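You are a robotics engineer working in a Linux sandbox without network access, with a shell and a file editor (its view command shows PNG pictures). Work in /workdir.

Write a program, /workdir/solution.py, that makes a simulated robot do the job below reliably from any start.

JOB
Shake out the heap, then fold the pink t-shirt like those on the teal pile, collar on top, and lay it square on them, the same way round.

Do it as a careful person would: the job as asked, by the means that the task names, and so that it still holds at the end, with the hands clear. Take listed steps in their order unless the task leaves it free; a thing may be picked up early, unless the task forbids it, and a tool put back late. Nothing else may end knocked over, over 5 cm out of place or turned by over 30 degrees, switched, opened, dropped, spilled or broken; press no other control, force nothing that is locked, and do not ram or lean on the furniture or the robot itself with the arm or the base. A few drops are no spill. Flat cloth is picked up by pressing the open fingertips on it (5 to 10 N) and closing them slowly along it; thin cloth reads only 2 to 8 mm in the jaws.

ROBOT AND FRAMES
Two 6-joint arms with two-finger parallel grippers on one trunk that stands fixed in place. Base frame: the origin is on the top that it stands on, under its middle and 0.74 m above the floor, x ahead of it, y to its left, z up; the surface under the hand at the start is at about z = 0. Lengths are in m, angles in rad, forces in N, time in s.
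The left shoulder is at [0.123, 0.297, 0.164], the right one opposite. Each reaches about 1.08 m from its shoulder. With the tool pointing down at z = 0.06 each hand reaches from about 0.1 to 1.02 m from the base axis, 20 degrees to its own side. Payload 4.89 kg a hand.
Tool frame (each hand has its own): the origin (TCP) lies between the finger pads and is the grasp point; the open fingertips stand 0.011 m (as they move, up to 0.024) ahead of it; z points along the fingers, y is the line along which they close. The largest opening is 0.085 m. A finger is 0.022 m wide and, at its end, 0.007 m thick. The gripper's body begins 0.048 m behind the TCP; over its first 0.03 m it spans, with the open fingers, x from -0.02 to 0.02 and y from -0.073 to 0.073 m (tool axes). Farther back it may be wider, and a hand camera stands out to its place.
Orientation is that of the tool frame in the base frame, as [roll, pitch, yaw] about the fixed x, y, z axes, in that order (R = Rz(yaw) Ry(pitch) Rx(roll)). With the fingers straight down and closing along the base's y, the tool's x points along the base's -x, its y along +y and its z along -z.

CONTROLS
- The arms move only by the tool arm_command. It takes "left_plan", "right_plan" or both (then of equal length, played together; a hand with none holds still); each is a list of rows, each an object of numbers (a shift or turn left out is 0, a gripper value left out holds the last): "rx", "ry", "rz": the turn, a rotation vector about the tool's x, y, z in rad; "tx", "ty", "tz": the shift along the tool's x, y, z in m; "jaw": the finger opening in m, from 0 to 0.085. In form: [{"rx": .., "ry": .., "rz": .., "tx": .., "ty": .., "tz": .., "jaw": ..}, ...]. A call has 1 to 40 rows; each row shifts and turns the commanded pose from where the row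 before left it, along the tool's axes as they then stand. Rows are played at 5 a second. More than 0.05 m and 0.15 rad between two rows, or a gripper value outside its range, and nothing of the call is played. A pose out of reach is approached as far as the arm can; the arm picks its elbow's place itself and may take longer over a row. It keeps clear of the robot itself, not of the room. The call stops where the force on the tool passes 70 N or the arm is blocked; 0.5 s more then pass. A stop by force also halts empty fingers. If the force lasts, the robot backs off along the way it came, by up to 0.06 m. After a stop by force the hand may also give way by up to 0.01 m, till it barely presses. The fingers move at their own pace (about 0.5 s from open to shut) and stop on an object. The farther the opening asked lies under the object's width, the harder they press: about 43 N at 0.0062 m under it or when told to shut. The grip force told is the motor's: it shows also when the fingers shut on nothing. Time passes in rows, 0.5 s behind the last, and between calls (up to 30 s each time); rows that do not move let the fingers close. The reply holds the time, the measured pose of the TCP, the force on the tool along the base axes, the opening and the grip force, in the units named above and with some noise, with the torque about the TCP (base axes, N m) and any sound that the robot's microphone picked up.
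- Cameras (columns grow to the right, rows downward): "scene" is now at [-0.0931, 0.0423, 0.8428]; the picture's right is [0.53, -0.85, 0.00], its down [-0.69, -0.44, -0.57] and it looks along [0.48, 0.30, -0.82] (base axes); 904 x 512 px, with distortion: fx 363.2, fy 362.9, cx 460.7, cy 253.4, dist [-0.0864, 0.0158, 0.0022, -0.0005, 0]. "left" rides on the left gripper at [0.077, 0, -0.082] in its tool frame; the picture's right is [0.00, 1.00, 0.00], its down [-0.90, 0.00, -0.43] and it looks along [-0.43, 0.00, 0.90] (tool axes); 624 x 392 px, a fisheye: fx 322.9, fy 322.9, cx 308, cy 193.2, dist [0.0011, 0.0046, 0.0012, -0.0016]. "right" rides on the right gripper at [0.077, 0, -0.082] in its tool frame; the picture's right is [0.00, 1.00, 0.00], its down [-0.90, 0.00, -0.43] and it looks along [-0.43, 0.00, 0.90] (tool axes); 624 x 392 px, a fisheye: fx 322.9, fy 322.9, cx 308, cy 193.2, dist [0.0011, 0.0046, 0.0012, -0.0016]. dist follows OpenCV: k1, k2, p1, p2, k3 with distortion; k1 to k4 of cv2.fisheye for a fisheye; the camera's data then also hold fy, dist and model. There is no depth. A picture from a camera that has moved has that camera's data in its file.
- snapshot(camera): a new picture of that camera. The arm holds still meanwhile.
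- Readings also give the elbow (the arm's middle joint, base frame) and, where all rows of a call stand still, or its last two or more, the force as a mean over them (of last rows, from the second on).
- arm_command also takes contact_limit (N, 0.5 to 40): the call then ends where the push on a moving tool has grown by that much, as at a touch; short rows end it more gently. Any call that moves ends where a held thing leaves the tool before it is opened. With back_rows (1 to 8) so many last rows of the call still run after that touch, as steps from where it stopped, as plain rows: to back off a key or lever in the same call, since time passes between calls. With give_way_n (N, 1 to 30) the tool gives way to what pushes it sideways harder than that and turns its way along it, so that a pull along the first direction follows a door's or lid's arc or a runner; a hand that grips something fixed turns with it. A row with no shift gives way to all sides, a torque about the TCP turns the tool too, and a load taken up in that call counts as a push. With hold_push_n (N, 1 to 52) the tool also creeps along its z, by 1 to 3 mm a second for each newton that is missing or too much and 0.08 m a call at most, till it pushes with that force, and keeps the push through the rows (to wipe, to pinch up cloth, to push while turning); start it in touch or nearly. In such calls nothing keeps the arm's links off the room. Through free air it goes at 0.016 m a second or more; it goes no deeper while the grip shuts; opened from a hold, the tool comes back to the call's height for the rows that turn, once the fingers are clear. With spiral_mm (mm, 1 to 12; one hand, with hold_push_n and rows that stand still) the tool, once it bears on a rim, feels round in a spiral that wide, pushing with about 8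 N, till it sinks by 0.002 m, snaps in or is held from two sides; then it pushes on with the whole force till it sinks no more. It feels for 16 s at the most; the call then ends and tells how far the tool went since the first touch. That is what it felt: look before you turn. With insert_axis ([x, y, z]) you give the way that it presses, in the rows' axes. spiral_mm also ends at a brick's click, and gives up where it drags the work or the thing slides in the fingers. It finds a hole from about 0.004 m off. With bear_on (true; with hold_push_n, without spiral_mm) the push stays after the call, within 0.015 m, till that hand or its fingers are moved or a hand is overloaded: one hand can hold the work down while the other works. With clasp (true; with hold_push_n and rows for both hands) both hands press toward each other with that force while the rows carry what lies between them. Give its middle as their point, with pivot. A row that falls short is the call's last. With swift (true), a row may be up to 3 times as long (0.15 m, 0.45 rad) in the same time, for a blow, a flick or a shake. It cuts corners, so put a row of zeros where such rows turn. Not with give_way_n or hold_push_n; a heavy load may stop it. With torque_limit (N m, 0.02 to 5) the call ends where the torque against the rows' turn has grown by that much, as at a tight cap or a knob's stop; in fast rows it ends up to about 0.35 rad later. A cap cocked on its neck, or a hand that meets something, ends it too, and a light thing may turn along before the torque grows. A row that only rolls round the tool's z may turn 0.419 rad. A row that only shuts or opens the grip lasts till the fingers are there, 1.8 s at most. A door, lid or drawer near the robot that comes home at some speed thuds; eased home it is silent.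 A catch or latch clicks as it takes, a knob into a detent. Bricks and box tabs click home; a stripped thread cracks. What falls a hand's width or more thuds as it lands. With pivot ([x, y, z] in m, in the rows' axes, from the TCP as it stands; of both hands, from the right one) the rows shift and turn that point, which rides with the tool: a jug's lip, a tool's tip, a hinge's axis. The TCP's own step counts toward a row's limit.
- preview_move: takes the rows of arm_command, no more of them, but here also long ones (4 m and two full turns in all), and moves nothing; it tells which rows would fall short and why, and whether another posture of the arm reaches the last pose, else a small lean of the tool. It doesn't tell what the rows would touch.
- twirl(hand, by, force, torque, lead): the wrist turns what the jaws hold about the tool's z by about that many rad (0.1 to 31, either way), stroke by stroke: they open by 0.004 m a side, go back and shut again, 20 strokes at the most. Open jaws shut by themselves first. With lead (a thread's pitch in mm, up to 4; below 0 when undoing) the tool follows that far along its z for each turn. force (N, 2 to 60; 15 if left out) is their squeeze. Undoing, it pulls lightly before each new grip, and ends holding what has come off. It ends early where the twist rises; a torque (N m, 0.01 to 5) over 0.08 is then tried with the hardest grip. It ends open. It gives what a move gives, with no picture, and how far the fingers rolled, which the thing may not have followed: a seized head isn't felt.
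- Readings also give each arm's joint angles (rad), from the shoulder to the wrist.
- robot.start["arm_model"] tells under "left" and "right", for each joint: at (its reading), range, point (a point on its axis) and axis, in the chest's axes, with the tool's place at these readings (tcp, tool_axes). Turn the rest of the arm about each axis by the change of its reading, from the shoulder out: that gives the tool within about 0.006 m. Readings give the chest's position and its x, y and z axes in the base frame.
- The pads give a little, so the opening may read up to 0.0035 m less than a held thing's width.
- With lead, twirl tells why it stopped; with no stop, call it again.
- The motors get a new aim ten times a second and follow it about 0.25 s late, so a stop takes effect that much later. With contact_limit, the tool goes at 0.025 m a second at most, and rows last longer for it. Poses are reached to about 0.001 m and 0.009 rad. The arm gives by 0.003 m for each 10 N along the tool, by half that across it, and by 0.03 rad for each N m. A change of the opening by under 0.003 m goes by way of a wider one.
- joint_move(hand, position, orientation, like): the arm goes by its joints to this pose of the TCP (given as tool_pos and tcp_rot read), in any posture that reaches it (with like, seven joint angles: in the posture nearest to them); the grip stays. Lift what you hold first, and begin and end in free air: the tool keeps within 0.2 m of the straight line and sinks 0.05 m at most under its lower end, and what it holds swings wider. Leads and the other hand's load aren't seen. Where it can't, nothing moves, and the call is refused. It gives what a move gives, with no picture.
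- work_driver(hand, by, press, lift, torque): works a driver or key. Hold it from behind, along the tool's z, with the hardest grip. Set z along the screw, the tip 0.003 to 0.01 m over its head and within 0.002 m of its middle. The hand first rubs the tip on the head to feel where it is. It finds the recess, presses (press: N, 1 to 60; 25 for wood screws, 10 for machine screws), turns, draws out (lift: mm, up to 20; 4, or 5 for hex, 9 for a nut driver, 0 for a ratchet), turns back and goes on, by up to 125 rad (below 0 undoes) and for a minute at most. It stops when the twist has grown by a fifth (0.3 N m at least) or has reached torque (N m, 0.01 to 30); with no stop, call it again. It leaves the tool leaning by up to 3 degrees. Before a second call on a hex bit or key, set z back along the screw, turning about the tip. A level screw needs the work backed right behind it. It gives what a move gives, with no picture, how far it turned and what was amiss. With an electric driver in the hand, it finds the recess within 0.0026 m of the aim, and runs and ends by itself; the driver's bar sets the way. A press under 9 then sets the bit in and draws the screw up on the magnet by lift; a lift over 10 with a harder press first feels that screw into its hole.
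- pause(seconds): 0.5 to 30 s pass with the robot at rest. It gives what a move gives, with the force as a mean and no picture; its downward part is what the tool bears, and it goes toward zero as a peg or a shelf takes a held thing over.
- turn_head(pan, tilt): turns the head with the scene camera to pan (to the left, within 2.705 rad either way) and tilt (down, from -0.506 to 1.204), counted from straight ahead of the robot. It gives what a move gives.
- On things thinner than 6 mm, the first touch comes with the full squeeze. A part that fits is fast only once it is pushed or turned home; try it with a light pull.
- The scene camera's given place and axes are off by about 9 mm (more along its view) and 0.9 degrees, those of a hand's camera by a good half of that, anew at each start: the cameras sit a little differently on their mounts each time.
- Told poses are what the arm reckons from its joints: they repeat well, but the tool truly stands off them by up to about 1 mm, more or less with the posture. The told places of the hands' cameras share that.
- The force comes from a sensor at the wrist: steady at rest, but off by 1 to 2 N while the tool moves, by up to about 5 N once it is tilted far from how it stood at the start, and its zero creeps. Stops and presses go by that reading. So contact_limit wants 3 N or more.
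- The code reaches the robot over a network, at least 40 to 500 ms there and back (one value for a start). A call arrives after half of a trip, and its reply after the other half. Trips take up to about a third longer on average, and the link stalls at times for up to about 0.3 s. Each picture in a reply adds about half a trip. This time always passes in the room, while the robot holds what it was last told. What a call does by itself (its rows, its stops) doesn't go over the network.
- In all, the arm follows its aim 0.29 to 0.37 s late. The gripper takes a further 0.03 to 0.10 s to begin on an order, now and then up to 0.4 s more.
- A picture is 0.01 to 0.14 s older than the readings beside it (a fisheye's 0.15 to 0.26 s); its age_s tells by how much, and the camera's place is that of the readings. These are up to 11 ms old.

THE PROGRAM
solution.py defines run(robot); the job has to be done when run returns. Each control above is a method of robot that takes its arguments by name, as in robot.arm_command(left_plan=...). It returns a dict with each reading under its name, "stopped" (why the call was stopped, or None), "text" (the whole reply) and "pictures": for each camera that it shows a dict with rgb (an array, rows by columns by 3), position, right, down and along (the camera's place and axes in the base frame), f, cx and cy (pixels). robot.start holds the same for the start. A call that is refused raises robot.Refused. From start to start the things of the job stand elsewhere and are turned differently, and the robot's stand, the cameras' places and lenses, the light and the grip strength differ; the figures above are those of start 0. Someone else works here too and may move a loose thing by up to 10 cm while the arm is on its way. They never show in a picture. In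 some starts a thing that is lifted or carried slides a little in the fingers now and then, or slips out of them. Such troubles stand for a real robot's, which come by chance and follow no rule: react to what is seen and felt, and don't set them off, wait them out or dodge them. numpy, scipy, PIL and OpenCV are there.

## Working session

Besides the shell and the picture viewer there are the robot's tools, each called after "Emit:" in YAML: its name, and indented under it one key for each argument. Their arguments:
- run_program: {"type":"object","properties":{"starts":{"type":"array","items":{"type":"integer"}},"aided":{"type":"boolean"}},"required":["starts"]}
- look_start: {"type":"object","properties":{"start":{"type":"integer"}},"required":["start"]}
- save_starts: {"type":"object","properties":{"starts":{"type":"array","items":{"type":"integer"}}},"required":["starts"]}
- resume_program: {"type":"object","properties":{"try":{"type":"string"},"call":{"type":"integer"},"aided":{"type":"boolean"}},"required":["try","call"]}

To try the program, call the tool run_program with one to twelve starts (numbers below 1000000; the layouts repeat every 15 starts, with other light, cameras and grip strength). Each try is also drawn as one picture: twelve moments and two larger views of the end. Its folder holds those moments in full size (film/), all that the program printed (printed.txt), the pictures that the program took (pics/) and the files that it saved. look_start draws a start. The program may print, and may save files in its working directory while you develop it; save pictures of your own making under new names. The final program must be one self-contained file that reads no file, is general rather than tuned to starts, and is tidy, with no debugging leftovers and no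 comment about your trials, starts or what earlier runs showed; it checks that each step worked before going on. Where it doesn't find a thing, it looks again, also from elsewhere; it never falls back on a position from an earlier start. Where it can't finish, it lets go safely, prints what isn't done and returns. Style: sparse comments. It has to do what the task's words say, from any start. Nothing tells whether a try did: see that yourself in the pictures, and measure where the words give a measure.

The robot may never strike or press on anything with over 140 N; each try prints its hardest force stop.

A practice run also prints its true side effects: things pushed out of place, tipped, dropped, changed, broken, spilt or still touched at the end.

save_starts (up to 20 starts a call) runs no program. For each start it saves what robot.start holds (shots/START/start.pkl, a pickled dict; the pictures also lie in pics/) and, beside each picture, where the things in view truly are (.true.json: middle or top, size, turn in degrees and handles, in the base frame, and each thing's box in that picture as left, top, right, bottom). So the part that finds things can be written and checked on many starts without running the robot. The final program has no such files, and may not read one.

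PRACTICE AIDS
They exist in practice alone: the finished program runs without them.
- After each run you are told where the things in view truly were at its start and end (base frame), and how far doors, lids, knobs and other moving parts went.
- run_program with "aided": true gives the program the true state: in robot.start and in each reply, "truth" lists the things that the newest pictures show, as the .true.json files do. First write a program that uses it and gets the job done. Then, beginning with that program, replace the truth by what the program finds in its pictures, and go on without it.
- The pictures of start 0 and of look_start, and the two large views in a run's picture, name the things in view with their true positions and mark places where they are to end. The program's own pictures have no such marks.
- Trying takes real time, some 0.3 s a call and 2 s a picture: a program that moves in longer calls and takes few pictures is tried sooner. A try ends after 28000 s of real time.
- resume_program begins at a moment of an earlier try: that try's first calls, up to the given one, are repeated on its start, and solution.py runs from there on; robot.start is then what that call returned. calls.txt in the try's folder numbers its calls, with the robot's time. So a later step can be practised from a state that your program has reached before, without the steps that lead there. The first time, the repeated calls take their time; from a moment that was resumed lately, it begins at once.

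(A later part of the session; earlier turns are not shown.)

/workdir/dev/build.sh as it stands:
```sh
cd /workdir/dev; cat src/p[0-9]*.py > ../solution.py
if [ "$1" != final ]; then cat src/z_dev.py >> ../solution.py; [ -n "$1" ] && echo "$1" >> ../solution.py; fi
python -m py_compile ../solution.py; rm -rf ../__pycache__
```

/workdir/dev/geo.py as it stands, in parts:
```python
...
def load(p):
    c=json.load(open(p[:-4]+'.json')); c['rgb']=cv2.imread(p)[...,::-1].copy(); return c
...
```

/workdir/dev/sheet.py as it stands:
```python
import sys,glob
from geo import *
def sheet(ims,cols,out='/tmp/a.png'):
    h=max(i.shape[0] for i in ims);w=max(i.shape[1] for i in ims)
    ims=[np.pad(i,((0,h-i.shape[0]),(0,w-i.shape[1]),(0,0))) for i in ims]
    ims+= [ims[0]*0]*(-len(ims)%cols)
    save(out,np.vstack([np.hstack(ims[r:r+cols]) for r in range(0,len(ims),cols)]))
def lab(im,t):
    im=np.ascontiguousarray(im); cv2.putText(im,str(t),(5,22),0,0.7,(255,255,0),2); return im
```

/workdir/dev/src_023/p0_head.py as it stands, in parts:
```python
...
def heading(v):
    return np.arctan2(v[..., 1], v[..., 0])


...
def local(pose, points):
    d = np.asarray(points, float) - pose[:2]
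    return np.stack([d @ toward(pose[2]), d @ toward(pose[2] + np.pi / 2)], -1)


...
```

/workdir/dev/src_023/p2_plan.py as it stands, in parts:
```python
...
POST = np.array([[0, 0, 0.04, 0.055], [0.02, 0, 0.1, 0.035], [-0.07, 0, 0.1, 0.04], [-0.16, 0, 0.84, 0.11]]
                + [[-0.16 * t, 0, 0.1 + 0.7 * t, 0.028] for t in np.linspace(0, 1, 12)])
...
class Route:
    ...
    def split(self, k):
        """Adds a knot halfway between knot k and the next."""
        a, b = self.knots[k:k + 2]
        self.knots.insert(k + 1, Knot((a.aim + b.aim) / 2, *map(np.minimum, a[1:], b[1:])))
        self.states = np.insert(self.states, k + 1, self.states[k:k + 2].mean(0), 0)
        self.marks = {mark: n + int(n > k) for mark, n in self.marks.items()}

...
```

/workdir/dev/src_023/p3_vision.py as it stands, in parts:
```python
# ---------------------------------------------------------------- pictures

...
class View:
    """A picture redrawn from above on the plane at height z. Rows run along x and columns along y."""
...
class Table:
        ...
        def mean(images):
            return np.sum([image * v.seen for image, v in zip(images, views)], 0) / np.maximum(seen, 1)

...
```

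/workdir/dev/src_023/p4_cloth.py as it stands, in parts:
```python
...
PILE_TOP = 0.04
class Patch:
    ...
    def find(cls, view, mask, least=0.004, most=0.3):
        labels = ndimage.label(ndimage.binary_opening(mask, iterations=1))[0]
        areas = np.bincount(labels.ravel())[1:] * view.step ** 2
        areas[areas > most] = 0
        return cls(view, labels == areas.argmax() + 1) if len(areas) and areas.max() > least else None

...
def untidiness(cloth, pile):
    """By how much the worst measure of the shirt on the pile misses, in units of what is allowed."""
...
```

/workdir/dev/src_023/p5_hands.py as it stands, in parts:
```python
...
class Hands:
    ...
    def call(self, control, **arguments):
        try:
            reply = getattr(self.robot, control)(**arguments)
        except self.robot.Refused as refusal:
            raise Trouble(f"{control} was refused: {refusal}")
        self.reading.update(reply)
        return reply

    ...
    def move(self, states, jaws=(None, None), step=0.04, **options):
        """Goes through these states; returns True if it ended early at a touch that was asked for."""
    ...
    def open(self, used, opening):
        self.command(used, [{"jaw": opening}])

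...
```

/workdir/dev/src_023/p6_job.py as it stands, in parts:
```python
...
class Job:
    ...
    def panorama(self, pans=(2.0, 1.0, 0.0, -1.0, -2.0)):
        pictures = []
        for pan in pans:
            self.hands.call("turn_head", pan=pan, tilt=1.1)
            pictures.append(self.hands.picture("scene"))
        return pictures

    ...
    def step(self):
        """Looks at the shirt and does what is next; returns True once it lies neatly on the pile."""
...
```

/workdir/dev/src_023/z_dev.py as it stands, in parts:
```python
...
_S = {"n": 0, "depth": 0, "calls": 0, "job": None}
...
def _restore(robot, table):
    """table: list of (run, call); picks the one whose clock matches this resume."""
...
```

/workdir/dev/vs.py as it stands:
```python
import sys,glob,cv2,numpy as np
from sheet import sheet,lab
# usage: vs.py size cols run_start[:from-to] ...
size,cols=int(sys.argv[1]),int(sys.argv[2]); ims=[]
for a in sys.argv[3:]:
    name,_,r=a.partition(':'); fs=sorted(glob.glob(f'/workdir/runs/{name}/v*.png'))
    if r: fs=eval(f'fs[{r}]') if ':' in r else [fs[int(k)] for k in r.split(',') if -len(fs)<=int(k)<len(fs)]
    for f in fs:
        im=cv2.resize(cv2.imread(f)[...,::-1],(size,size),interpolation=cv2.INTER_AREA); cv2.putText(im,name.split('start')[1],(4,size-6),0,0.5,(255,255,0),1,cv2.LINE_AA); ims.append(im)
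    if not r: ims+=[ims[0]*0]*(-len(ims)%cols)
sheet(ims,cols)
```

View /tmp/a.png

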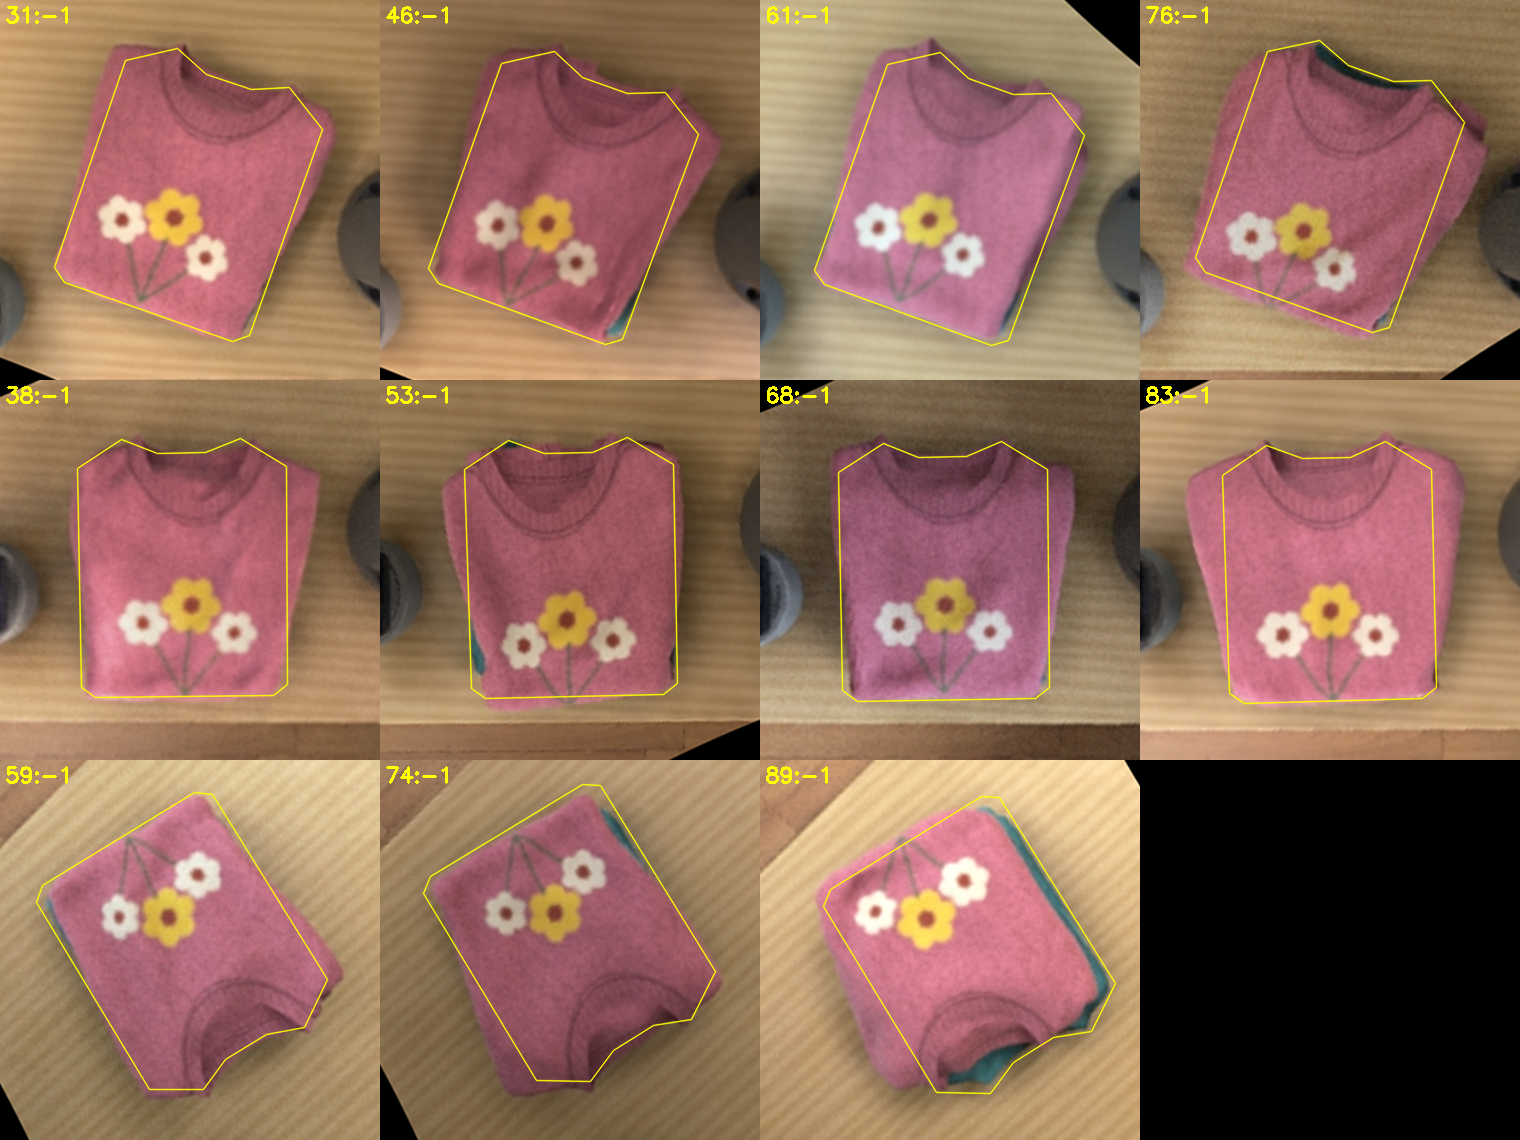

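View /tmp/strip.png

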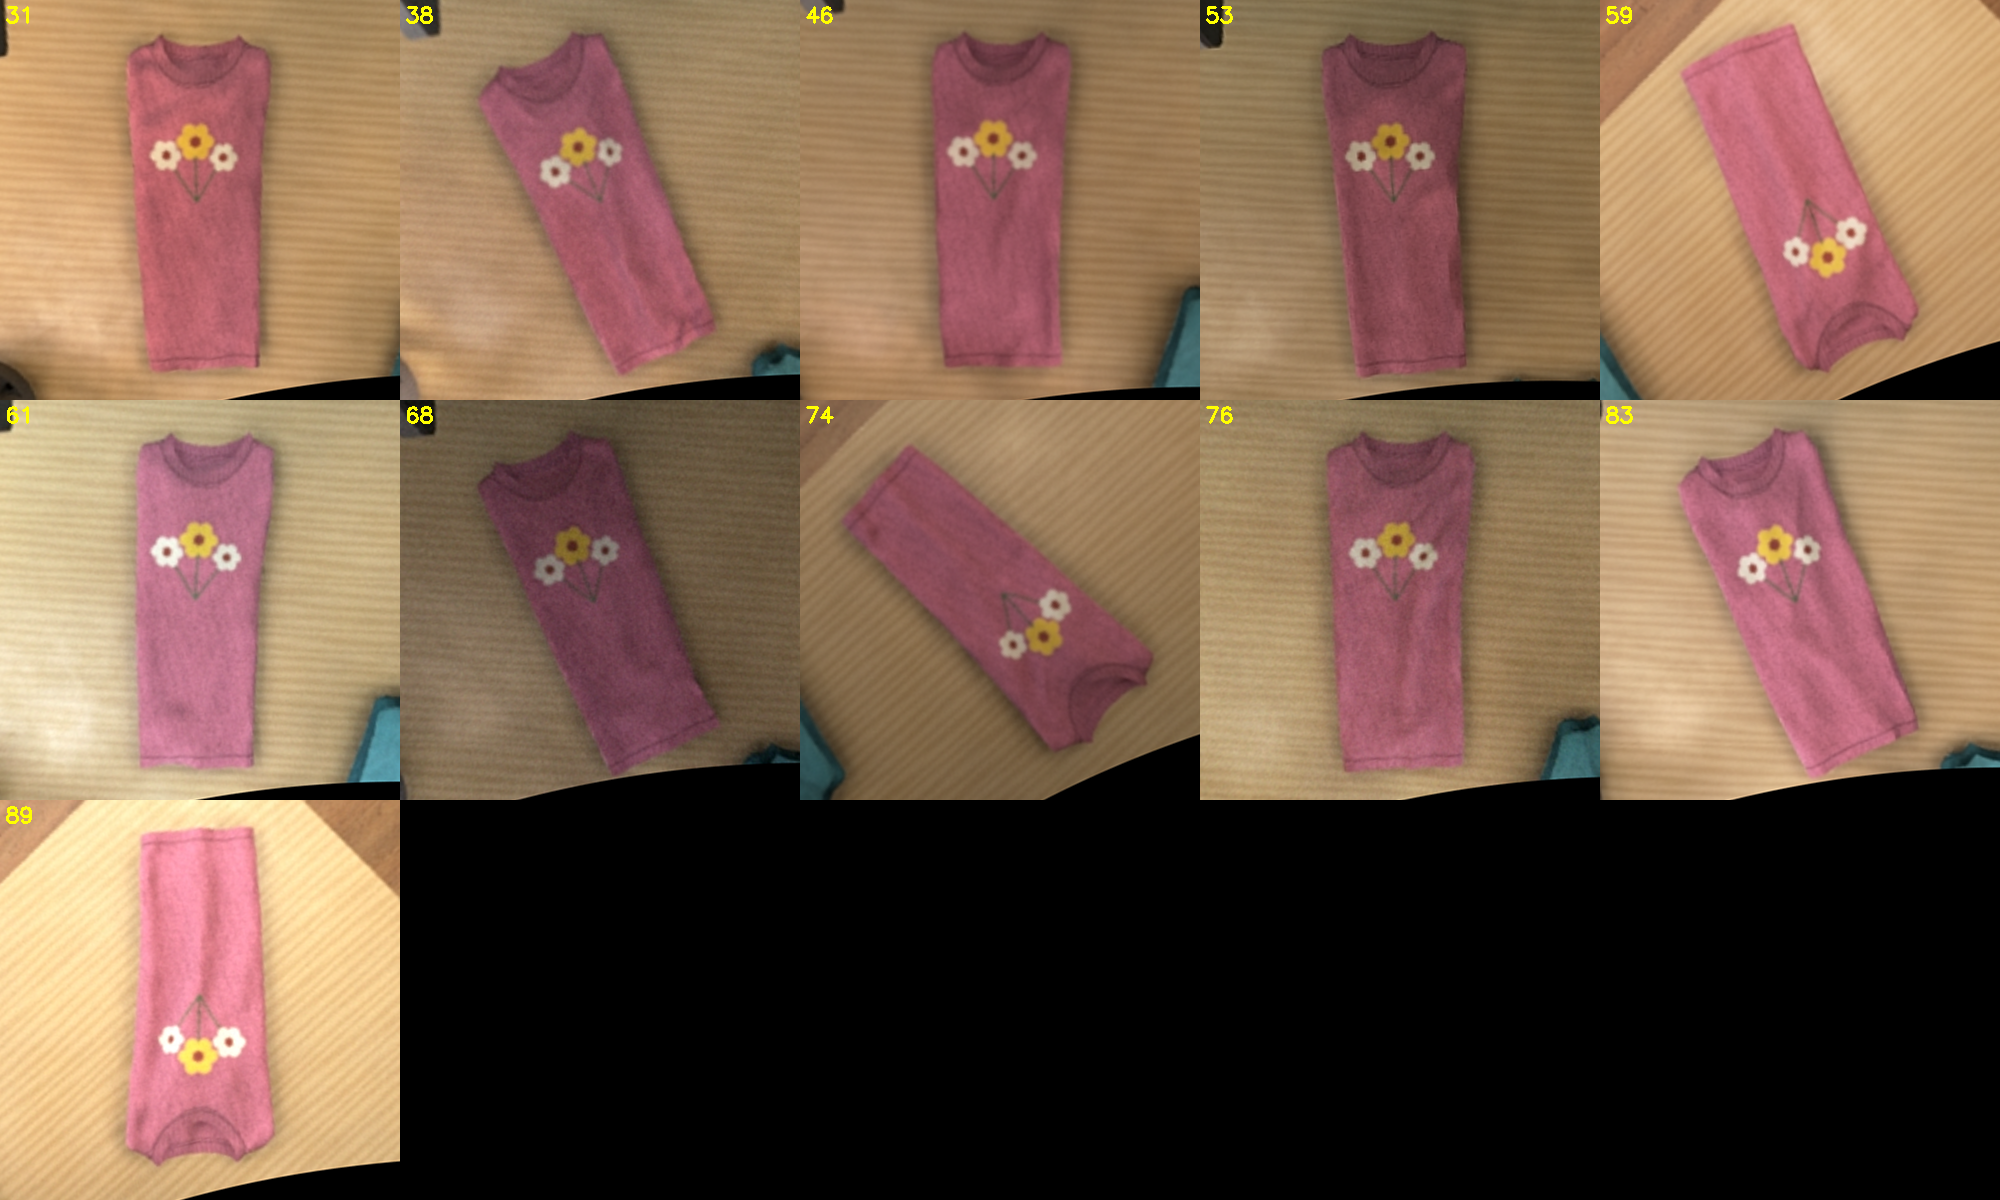

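```bash
cd /workdir/dev; python ev.py 022; python zoom.py 380 4 022_start{15,16,18,20,23,24,27,29}:-1; ls /workdir/runs/023_start83/film; tail -12 /workdir/runs/023_start83/calls.txt | cut -c1-150;  python -c "
import pickle,glob
T=pickle.load(open(sorted(glob.glob('/workdir/runs/023_start83/truth*.pkl'))[-1],'rb'))
for t in T: print(t)"
```

```text
022/ 15 W  180  162 y    9    5 xback  -97  -99 neck  105    2 hemx  103   58 top 82 | seen x -112  120 y  -98  101 | pile err    0    2    1
022/ 16 W  203  169 y  -12   -6 xback -100 -104 neck  101   -7 hemx   68  104 top 75 | seen x -113  113 y -117   93 | pile err    2    1    1
022/ 18 W  182  165 y   15   13 xback -107 -104 neck  106   14 hemx   91   81 top 83 | seen x -113  114 y  -88  110 | pile err    0    2   -0
022/ 20 W  176  171 y   -5    3 xback -108 -109 neck   82   -3 hemx   85   79 top 89 | seen x -122   98 y -101   91 | pile err    2   -0   -0
022_start22 not on pile
022/ 23 W  201  169 y  -12   -1 xback -111 -104 neck   96   -9 hemx   97   85 top 79 | seen x -117  107 y -114   94 | pile err   -1    2   -0
022/ 24 W  200  167 y   -6    6 xback -106 -106 neck   97   -0 hemx   97   74 top 84 | seen x -116  107 y -105   98 | pile err    3    2    0
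022_start25 not on pile
022_start26 not on pile
022/ 27 W  193  168 y   -2   -1 xback  -98 -103 neck  100    1 hemx   89   66 top 79 | seen x -113  111 y -100  108 | pile err    1    1    0
022_start28 not on pile
022/ 29 W  203  168 y    3   -4 xback -110 -113 neck   97   -2 hemx   77   76 top 83 | seen x -132  103 y -115  105 | pile err   -4   -2    1
00_0s.png
01_6s.png
02_16s.png
03_36s.png
04_57s.png
05_78s.png
06_97s.png
07_121s.png
08_145s.png
09_172s.png
10_207s.png
11_234s.png
124 207.5 s snapshot
125 207.7 s snapshot
126 209.7 s arm_command
127 213.0 s arm_command
128 220.0 s arm_command
129 224.2 s arm_command
130 225.3 s arm_command
131 227.8 s arm_command
132 228.4 s preview_move
133 232.0 s arm_command
134 233.7 s arm_command
135 233.8 s snapshot
{'name': 'pink t-shirt', 'centre': [0.023, -0.186, 0.057], 'corners': [[-0.078, -0.108, 0.057], [-0.073, -0.278, 0.057], [0.105, -0.301, 0.049], [0.102, -0.069, 0.05]], 'top_z': 0.077, 'own_corners': [[0.126, -0.119, 0.048], [0.111, -0.238, 0.049], [0.087, -0.177, 0.065], [0.08, -0.175, 0.057]], 'lies_open': 0.29, 'neck': [0.124, -0.186, 0.045]}
{'name': 'folded teal t-shirt', 'centre': [0.022, -0.189, 0.031], 'size': [0.189, 0.229, 0.021], 'yaw': -89.0, 'tilt': 0, 'foot_top_z': [0.021, 0.042]}
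{'name': 'folded teal t-shirt', 'centre': [0.032, -0.185, 0.01], 'size': [0.189, 0.229, 0.021], 'yaw': -91.0, 'tilt': 0, 'foot_top_z': [-0.002, 0.022]}
```

View /tmp/a.png

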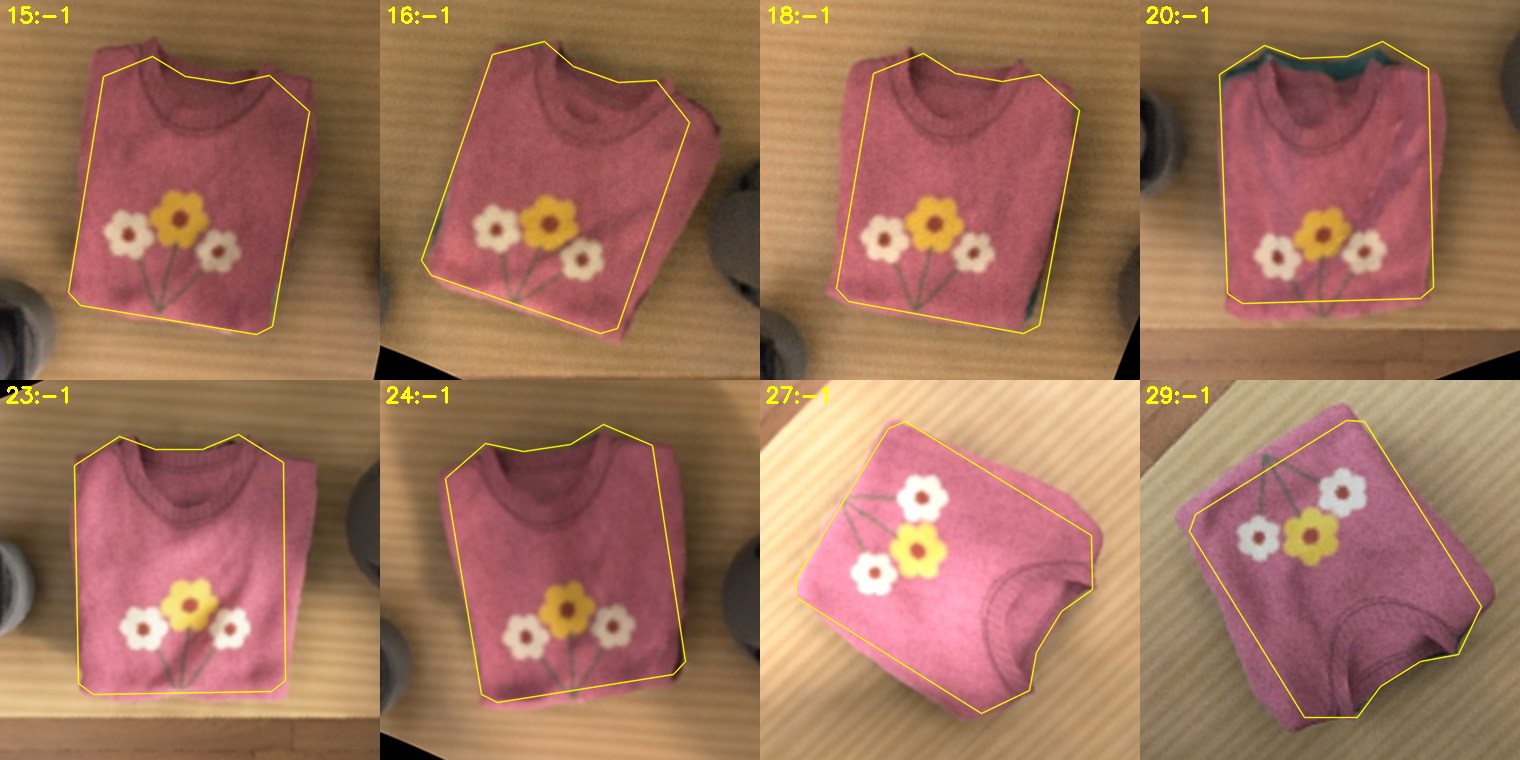

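```bash
cd /workdir/dev; ls /workdir/runs/023_start83/job*; grep -n "> step\|> stack\|picture" /workdir/runs/023_start83/log.txt | tail -7 | cut -c1-150; sed -n 112,124p /workdir/runs/023_start83/calls.txt; cat > /tmp/x.py <<'EOF'
FOLD_LINE, INSET = 0.092, 0.041
def peek(job, tag):
    r = job.hands.call("snapshot", camera="scene")
    cv2.imwrite(f"peek{_S['calls']}_{tag}.png", r["pictures"]["scene"]["rgb"][..., ::-1])
    pink = [t for t in r.get("truth", []) if t["name"].startswith("pink")]
    now = job.hands.state
    if pink:
        P = np.r_[now[:, :2].mean(0), heading(now[0, :2] - now[1, :2]) - np.pi / 2]
        c = np.array(pink[0]["own_corners"] + [pink[0]["neck"]])
        print(tag, round(r["clock"], 1), np.round(np.c_[local(P, c[:, :2]), c[:, 2] - now[:, 2].mean()] * 1000).astype(int).tolist())
_follow = Job.follow
def follow(self, route, start, end, used=(False, False), **options):
    if start in ("pinch", "top"):
        states = route.states[route.marks[start] + 1:route.marks[end] + 1]
        self.hands.call("turn_head", pan=float(heading(states[len(states) // 2, :, :2].mean(0) - POST[3, :2])), tilt=1.1)
        peek(self, start)
        for k, s in enumerate(states):
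            self.hands.move([s], **options)
            if k % 2 or start == "top":
                peek(self, f"{start}{k}")
        return False
    return _follow(self, route, start, end, used, **options)
Job.follow = follow
def run(robot):
    job, k = _restore(robot, [("023_start83", 114)])
    job.step()
    peek(job, "end")
    job.stackings = 0
    cloth = job.find("shirt", job.shirt_at, View.pink, 0.16, 0.5, PILE_TOP + 0.015)
    print(untidiness(cloth, job.pile))
EOF
sh build.sh "$(cat /tmp/x.py)"
```

```text
/workdir/runs/023_start83/job015.pkl
/workdir/runs/023_start83/job039.pkl
/workdir/runs/023_start83/job080.pkl
/workdir/runs/023_start83/job098.pkl
/workdir/runs/023_start83/job112.pkl
/workdir/runs/023_start83/job131.pkl
123:[102  172.1]   picture 6 Patch(area 0.1042 at [0.341, 0.051] cut 0.000)
137:[112  191.4] > step
141:[116  196.1]   picture 7 Patch(area 0.0750 at [0.323, 0.084] cut 0.000)
147:[120  201.6]   picture 8 Patch(area 0.0347 at [0.02, -0.19] cut 0.000)
149:[120  201.6]   > stack Patch(area 0.0750 at [0.323, 0.084] cut 0.000) [0.526, 0.164, 0.38]
161:[131  227.8] > step
165:[135  233.7]   picture 9 Patch(area 0.0436 at [0.026, -0.189] cut 0.000)
112 191.4 s arm_command
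113 192.0 s preview_move
114 194.7 s arm_command
115 196.1 s arm_command
116 196.2 s snapshot
117 197.1 s preview_move
118 200.3 s arm_command
119 201.6 s arm_command
120 201.7 s snapshot
121 202.9 s preview_move
122 204.0 s preview_move
123 207.3 s arm_command
124 207.5 s snapshot
```

```bash
cd /workdir/dev; sed -i 's/("023_start83", 114)/("023_start83", 112)/' /tmp/x.py; sh build.sh "$(cat /tmp/x.py)"
```

```text
(no output)
```

Emit:
resume_program:
  try: "023_start83"
  call: 112
  aided: true

```text
start 83: the program crashed; ended at 216 s after 17 calls; force stops 0; side effects: haul tee is still touched; picture: runs/024_start83/film.png
truly, at the start (base frame, m): pink t-shirt middle [0.309, 0.282, 0.032], its own corners (two of the hem, then the upper outer ends) [[0.223, 0.278, 0.002], [0.302, 0.287, 0.001], [0.344, 0.178, 0.001], [0.262, 0.363, 0.001]], the middle of its top edge [0.394, 0.243, 0.002], 21% lying open; stick pin leaflet middle [0.524, 0.765, 0.353], turned -90.0 degrees; charm display leaflet middle [0.524, 0.765, 0.053], turned -90.0 degrees
truly, at the end (base frame, m): pink t-shirt middle [0.333, 0.091, 0.009], its own corners (two of the hem, then the upper outer ends) [[0.147, 0.018, 0.002], [0.155, -0.012, 0.006], [0.414, 0.151, 0.01], [0.428, 0.102, 0.001]], the middle of its top edge [0.497, 0.157, 0.002], 45% lying open; folded teal t-shirt middle [0.032, -0.185, 0.01], turned -91.0 degrees; folded teal t-shirt middle [0.022, -0.189, 0.031], turned -89.0 degrees
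Traceback (most recent call last):
  File "solution.py", line 1713, in run
    job.step()
    ~~~~~~~~^^
  File "solution.py", line 1477, in g
    r = f(*a, **k)
  File "solution.py", line 1515, in <lambda>
    g = _ft.wraps(f)(lambda *a, **k: h(f, *a, **k))
                                     ~^^^^^^^^^^^^
  File "solution.py", line 1636, in _
    return f(self)
  File "solution.py", line 1407, in step
    self.fold(cloth, pose)
    ~~~~~~~~~^^^^^^^^^^^^^
  File "solution.py", line 1351, in fold
    self.stack(cloth, pose)
    ~~~~~~~~~~^^^^^^^^^^^^^
  File "solution.py", line 1477, in g
    r = f(*a, **k)
  File "solution.py", line 1335, in stack
    self.follow(route, "pinch", "top", BOTH, step=0.03)
    ~~~~~~~~~~~^^^^^^^^^^^^^^^^^^^^^^^^^^^^^^^^^^^^^^^^
  File "solution.py", line 1703, in follow
    peek(self, start)
    ~~~~^^^^^^^^^^^^^
  File "solution.py", line 1697, in peek
    print(tag, round(r["clock"], 1), np.round(np.c_[local(P, c[:, :2]), c[:, 2] - now[:, 2].mean()] * 1000).astype(int).tolist())
                     ~^^^^^^^^^
KeyError: 'clock'
```

```bash
cd /workdir/dev; sed -i 's/round(r\["clock"\], 1)/round(job.hands.reading["clock"], 1)/' /tmp/x.py; sh build.sh "$(cat /tmp/x.py)"
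```

```text
(no output)
```

Emit:
resume_program:
  try: "023_start83"
  call: 112
  aided: true

```text
start 83: the program ran to its end; ended at 253 s after 52 calls; force stops 0; side effects: none; picture: runs/025_start83/film.png
truly, at the start (base frame, m): pink t-shirt middle [0.309, 0.282, 0.032], its own corners (two of the hem, then the upper outer ends) [[0.223, 0.278, 0.002], [0.302, 0.287, 0.001], [0.344, 0.178, 0.001], [0.262, 0.363, 0.001]], the middle of its top edge [0.394, 0.243, 0.002], 21% lying open; stick pin leaflet middle [0.524, 0.765, 0.353], turned -90.0 degrees; charm display leaflet middle [0.524, 0.765, 0.053], turned -90.0 degrees
truly, at the end (base frame, m): pink t-shirt middle [0.018, -0.186, 0.056], its own corners (two of the hem, then the upper outer ends) [[0.111, -0.144, 0.046], [0.118, -0.231, 0.046], [0.07, -0.166, 0.058], [0.071, -0.194, 0.046]], the middle of its top edge [0.123, -0.181, 0.043], 28% lying open; folded teal t-shirt middle [0.022, -0.189, 0.031], turned -89.0 degrees; folded teal t-shirt middle [0.032, -0.185, 0.01], turned -91.0 degrees
pinch 216.1 [[-190, 6, -8], [-193, -25, -5], [106, 25, 0], [100, -25, -9], [185, -1, -8]]
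pinch1 218.8 [[-143, 4, -104], [-145, -25, -102], [45, 28, -94], [37, -23, -105], [124, 1, -104]]
pinch3 221.9 [[-23, 29, -207], [-16, -31, -203], [5, 23, -131], [-18, -9, -145], [18, 0, -192]]
pinch5 224.7 [[5, 33, -206], [15, -31, -202], [19, 22, -130], [-3, -7, -147], [40, 0, -189]]
pinch7 227.6 [[-4, 31, -208], [7, -35, -203], [16, 20, -132], [-7, -9, -148], [35, -2, -190]]
pinch9 230.7 [[-9, 28, -208], [0, -39, -204], [12, 19, -133], [-9, -9, -148], [29, -4, -190]]
top 234.1 [[-13, 25, -208], [-6, -45, -204], [10, 15, -135], [-12, -11, -147], [24, -6, -191]]
top0 235.9 [[0, 23, -189], [0, -51, -192], [10, 12, -137], [-15, -11, -147], [25, -7, -190]]
top1 237.5 [[38, 23, -147], [44, -53, -152], [23, 10, -136], [4, -13, -142], [56, -8, -183]]
top2 239.0 [[81, 23, -103], [88, -54, -108], [66, 8, -94], [48, -13, -103], [106, -12, -143]]
top3 240.7 [[125, 27, -60], [131, -49, -65], [105, 12, -52], [87, -10, -61], [150, -5, -94]]
top4 242.4 [[166, 46, -23], [173, -38, -22], [126, 26, -11], [125, -1, -23], [179, 9, -25]]
end 246.8 [[198, 54, -140], [206, -33, -140], [158, 32, -128], [159, 4, -140], [211, 17, -143]]
1.4033618402256078
```

```bash
cd /workdir/dev; python - <<'EOF'
import glob,cv2,numpy as np
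from sheet import sheet,lab
ims=[]
for f in sorted(glob.glob('/workdir/runs/025_start83/peek*.png')):
    im=cv2.imread(f); h=cv2.cvtColor(im,cv2.COLOR_BGR2HSV); m=(h[...,0]>155)&(h[...,1]>60)&(h[...,2]>40)
    ys,xs=np.nonzero(m); cy,cx=int(np.median(ys)),int(np.median(xs))
    c=cv2.getRectSubPix(im,(200,200),(cx,cy)); ims.append(lab(cv2.resize(c,(400,400),interpolation=cv2.INTER_CUBIC)[...,::-1].copy(),f.split('_')[-1][:-4]))
sheet(ims,5)
EOF
python ev.py 025 2>&1 | tail -1
```

```text
025/ 83 W  215  170 y    6   -3 xback  -98 -110 neck  101    6 hemx   90   95 top 78 | seen x -114  119 y -105  114 | pile err    3    1    1
```

View /tmp/a.png

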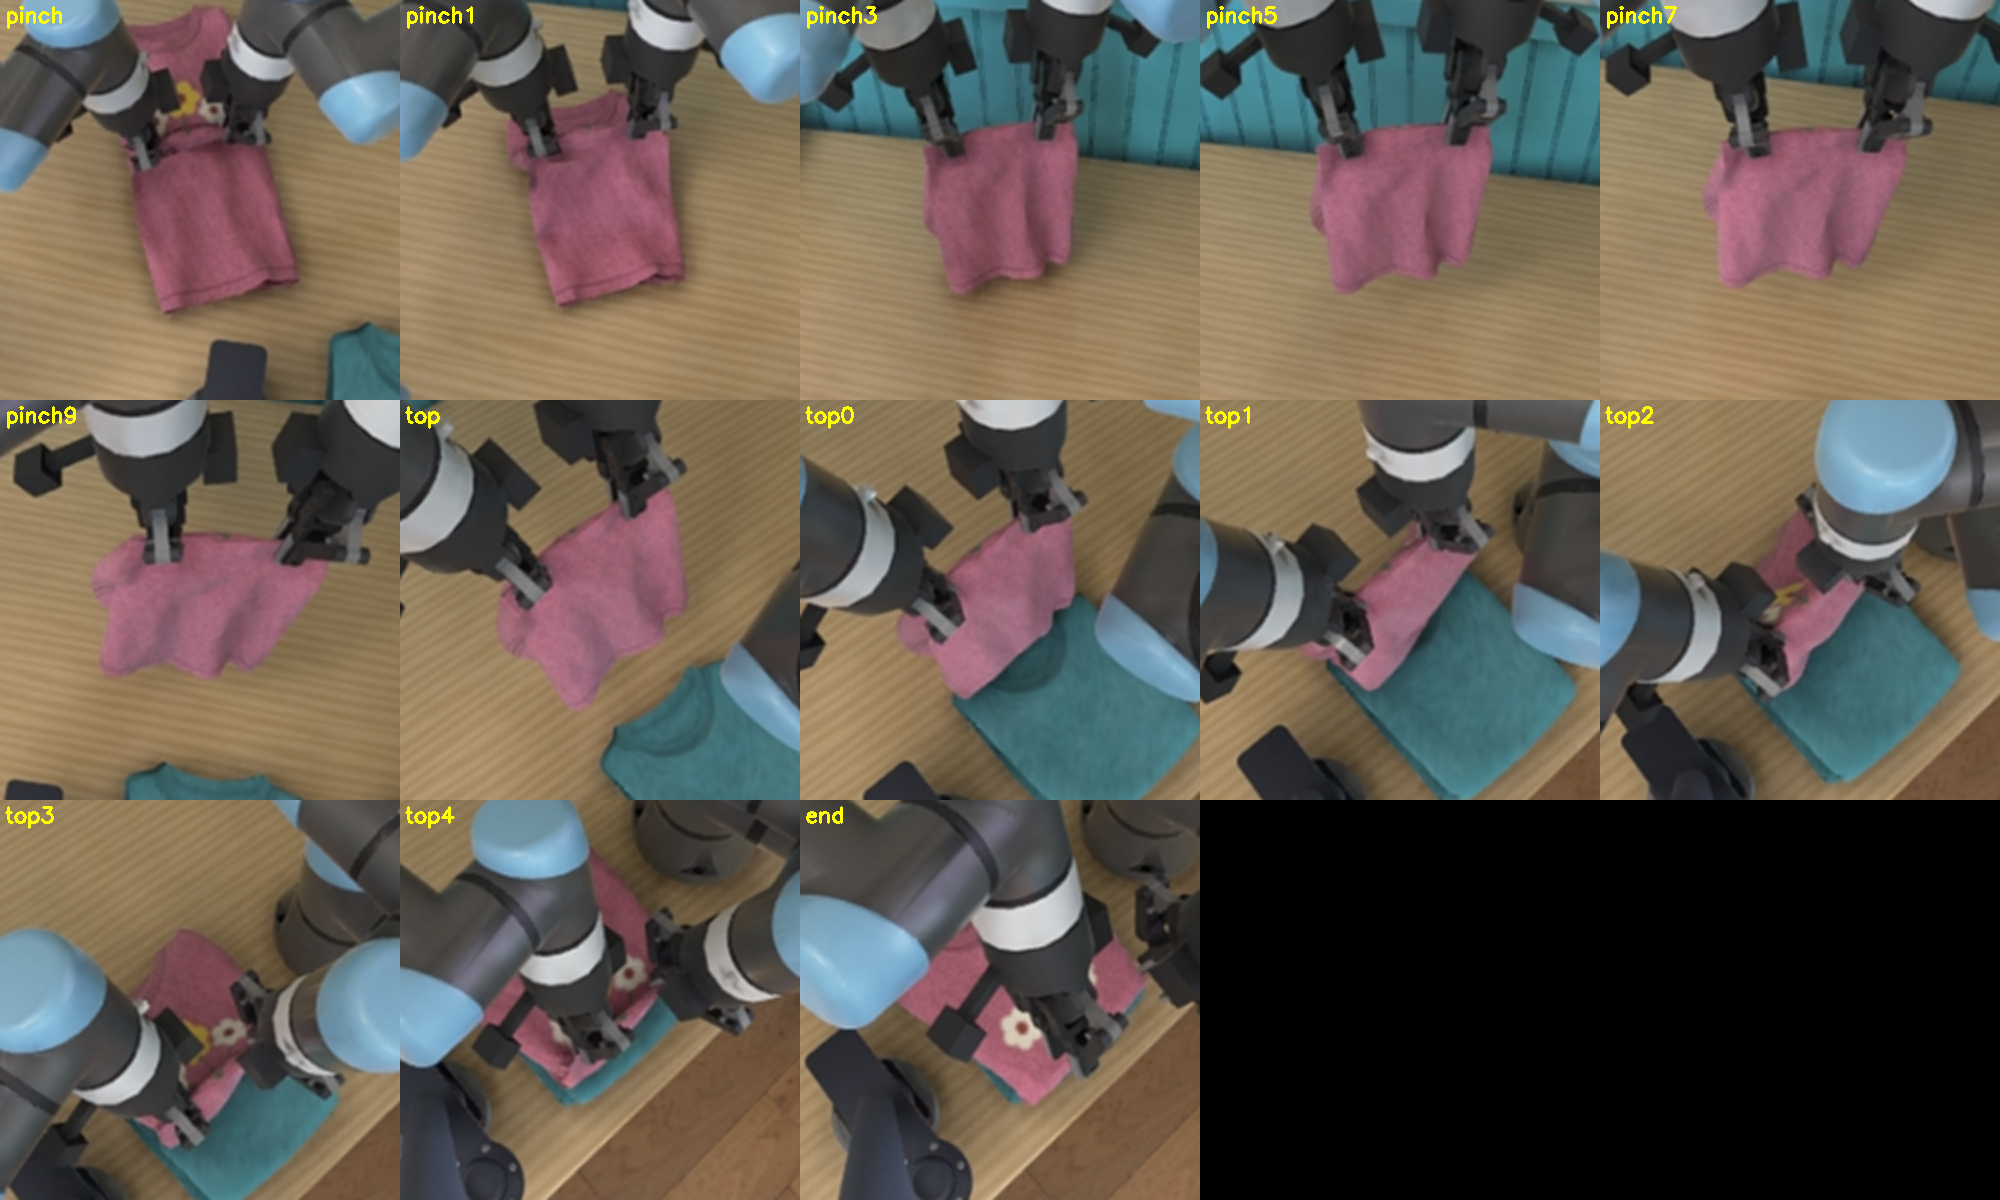

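```bash
cd /workdir/dev; python vs.py 390 5 023_start44:2,4,5,6,7,8,9,10,11,12,13 023_start59:4,5 023_start74:4,5; grep -v "cmd " /workdir/runs/023_start44/log.txt | cut -c1-200 | sed -n '/picture 4 /,/picture 7 /p' | head -50
```

```text
[ 60   94.3]   picture 4 Patch(area 0.0932 at [0.449, -0.352] cut 0.000)
[ 60   94.3]   < shirt_pose ([0.518, -0.517, 5.118], 2.8006) cpu 0.1
[ 60   94.3]   > spread Patch(area 0.0932 at [0.449, -0.352] cut 0.000) [0.518, -0.517, 5.118] 2.8006
[ 60   94.3]     < hem_shortfall 0.0781 cpu 0.0
[ 60   94.3]     < hem_poses ((0.0027, [0.192, -0.479, -2.7], [[0.645, -0.43], [0.515, -0.158]]), (0.0151, [0.3, -0.129, -4.146], [[0.389, -0.559], [0.645, -0.43]]), (0.0168, [0.537, -0.618, -1.251], 
[ 60   94.3]     > lift_hem Patch(area 0.0932 at [0.449, -0.352] cut 0.000) [0.192, -0.479, -2.7] [[0.645, -0.43], [0.515, -0.158]]
[ 60   94.3]       < shows_print False cpu 0.0
[ 60   94.3]       > lift_two Patch(area 0.0932 at [0.449, -0.352] cut 0.000) [[0.62, -0.422], [0.506, -0.183]] 0.2680 0.4350 _ (exact, True)
[ 62   94.3]         chose lift the shirt with both hands ((-1, [0.575, -0.387, 5.515, -1.0]), Route(32 cost 0.363 strain 0.0000)) failed 0 cpu 1.1
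[ 62   94.3]         > take Route(32 cost 0.363 strain 0.0000) [1.0, 1.0] Patch(area 0.0932 at [0.449, -0.352] cut 0.000) 0.0350 0.0034 (deep, True)
[ 65  100.6]           < still_there True cpu 0.0
[ 68  113.3]         > stretch 0.3080
[ 70  115.6]         < stretch 0.2621 cpu 0.1
[ 70  115.6]         > shake [1.0, 1.0] [0.719, -0.695]
[ 71  118.4]         > put_down [1.0, 1.0] ((0, [0.575, -0.387, 5.515, -1.0]), (0.3618, [0.575, -0.387, 5.515, -1.0]), (0.4617, [0.628, -0.438, 5.515, -1.0]), (0.6436, [0.57, -0.473, 5.123, -1.0]), ..
[ 72  118.4]           chose lay the shirt down ([0.575, -0.387, 5.515, -1.0], Route(13 cost 0.175 strain 0.0000)) failed 0 cpu 0.2
[ 77  131.0] < step False cpu 4.5
[ 77  131.0] > step
[ 78  131.0]   chose look from above (0, Route(1 cost 0.074 strain 0.0000)) failed 0 cpu 0.1
[ 81  138.7]   picture 5 Patch(area 0.1194 at [0.461, -0.263] cut 0.000)
[ 81  138.7]   < shirt_pose ([0.314, -0.132, 2.387], 1.7116) cpu 0.1
[ 81  138.7]   > spread Patch(area 0.1194 at [0.461, -0.263] cut 0.000) [0.314, -0.132, 2.387] 1.7116
[ 81  138.7]     < hem_shortfall 0.0513 cpu 0.0
[ 81  138.7]     < hem_poses ((0.0038, [0.277, -0.095, -3.898], [[0.479, -0.495], [0.686, -0.275]]), (0.0190, [0.601, -0.043, 0.993], [[0.245, -0.317], [0.479, -0.495]]), (0.0209, [0.238, -0.384, -2.6
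[ 81  138.7]     > lift_corners Patch(area 0.1194 at [0.461, -0.263] cut 0.000) [0.314, -0.132, 2.387] 1.7116
[ 81  138.7]       > lift_two Patch(area 0.1194 at [0.461, -0.263] cut 0.000) [[0.265, -0.319], [0.536, -0.054]] 0.4200 0.3800 _
[ 83  138.7]         chose lift the shirt with both hands ((1, [0.51, -0.476, 5.123, -1.0]), Route(24 cost 0.587 strain 0.0047)) failed 0 cpu 1.1
[ 83  138.7]         > take Route(24 cost 0.587 strain 0.0047) [1.0, 1.0] Patch(area 0.1194 at [0.461, -0.263] cut 0.000) 0.0350 0.0015 (deep, False)
[ 86  146.5]           < still_there True cpu 0.0
[ 89  156.4]         > stretch 0.5000
[ 91  159.0]         < stretch 0.3893 cpu 0.1
[ 91  159.0]         > shake [1.0, 1.0] [0.399, -0.917]
[ 92  162.0]         > put_down [1.0, 1.0] ((0.0176, [0.524, -0.461, 5.123, -1.0]), (0.0321, [0.467, -0.516, 4.73, -1.0]), (0.0323, [0.426, -0.474, 4.337, -1.0]), (0.0402, [0.558, -0.139, 1.196, 1.0])
[ 93  162.0]           chose lay the shirt down ([0.524, -0.461, 5.123, -1.0], Route(13 cost 0.204 strain 0.0066)) failed 0 cpu 0.2
[ 98  175.8] < step False cpu 4.8
[ 98  175.8] > step
[ 99  175.8]   chose look from above (1, Route(1 cost 0.049 strain 0.0001)) failed 0 cpu 0.1
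[103  180.8]   chose look from above (1, Route(1 cost 0.024 strain 0.0002)) failed 0 cpu 0.1
[106  184.9]   picture 6 Patch(area 0.1008 at [0.456, -0.358] cut 0.000)
[106  184.9]   < shirt_pose ([0.287, -0.406, 3.499], 3.0520) cpu 0.1
[106  184.9]   > spread Patch(area 0.1008 at [0.456, -0.358] cut 0.000) [0.287, -0.406, 3.499] 3.0520
[106  184.9]     < hem_shortfall 0.0864 cpu 0.0
[106  184.9]     < hem_poses ((0.0025, [0.57, -0.608, -1.136], [[0.524, -0.151], [0.25, -0.284]]), (0.0106, [0.707, -0.245, 0.4], [[0.25, -0.284], [0.329, -0.575]]), (0.0110, [0.2, -0.473, -2.7], [[0.
[106  184.9]     > lift_hem Patch(area 0.1008 at [0.456, -0.358] cut 0.000) [0.57, -0.608, -1.136] [[0.524, -0.151], [0.25, -0.284]]
[106  184.9]       < shows_print False cpu 0.0
[106  184.9]       > lift_two Patch(area 0.1008 at [0.456, -0.358] cut 0.000) [[0.517, -0.176], [0.275, -0.291]] 0.2680 0.4350 _ (exact, True)
[108  184.9]         chose lift the shirt with both hands ((1, [0.691, -0.278, 6.301, 1.0]), Route(36 cost 1.008 strain 0.0019)) failed 0 cpu 1.8
[108  184.9]         > take Route(36 cost 1.008 strain 0.0019) [1.0, 1.0] Patch(area 0.1008 at [0.456, -0.358] cut 0.000) 0.0350 0.0034 (deep, True)
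[111  193.1]           < still_there True cpu 0.0
[117  214.7]         > stretch 0.3080
```

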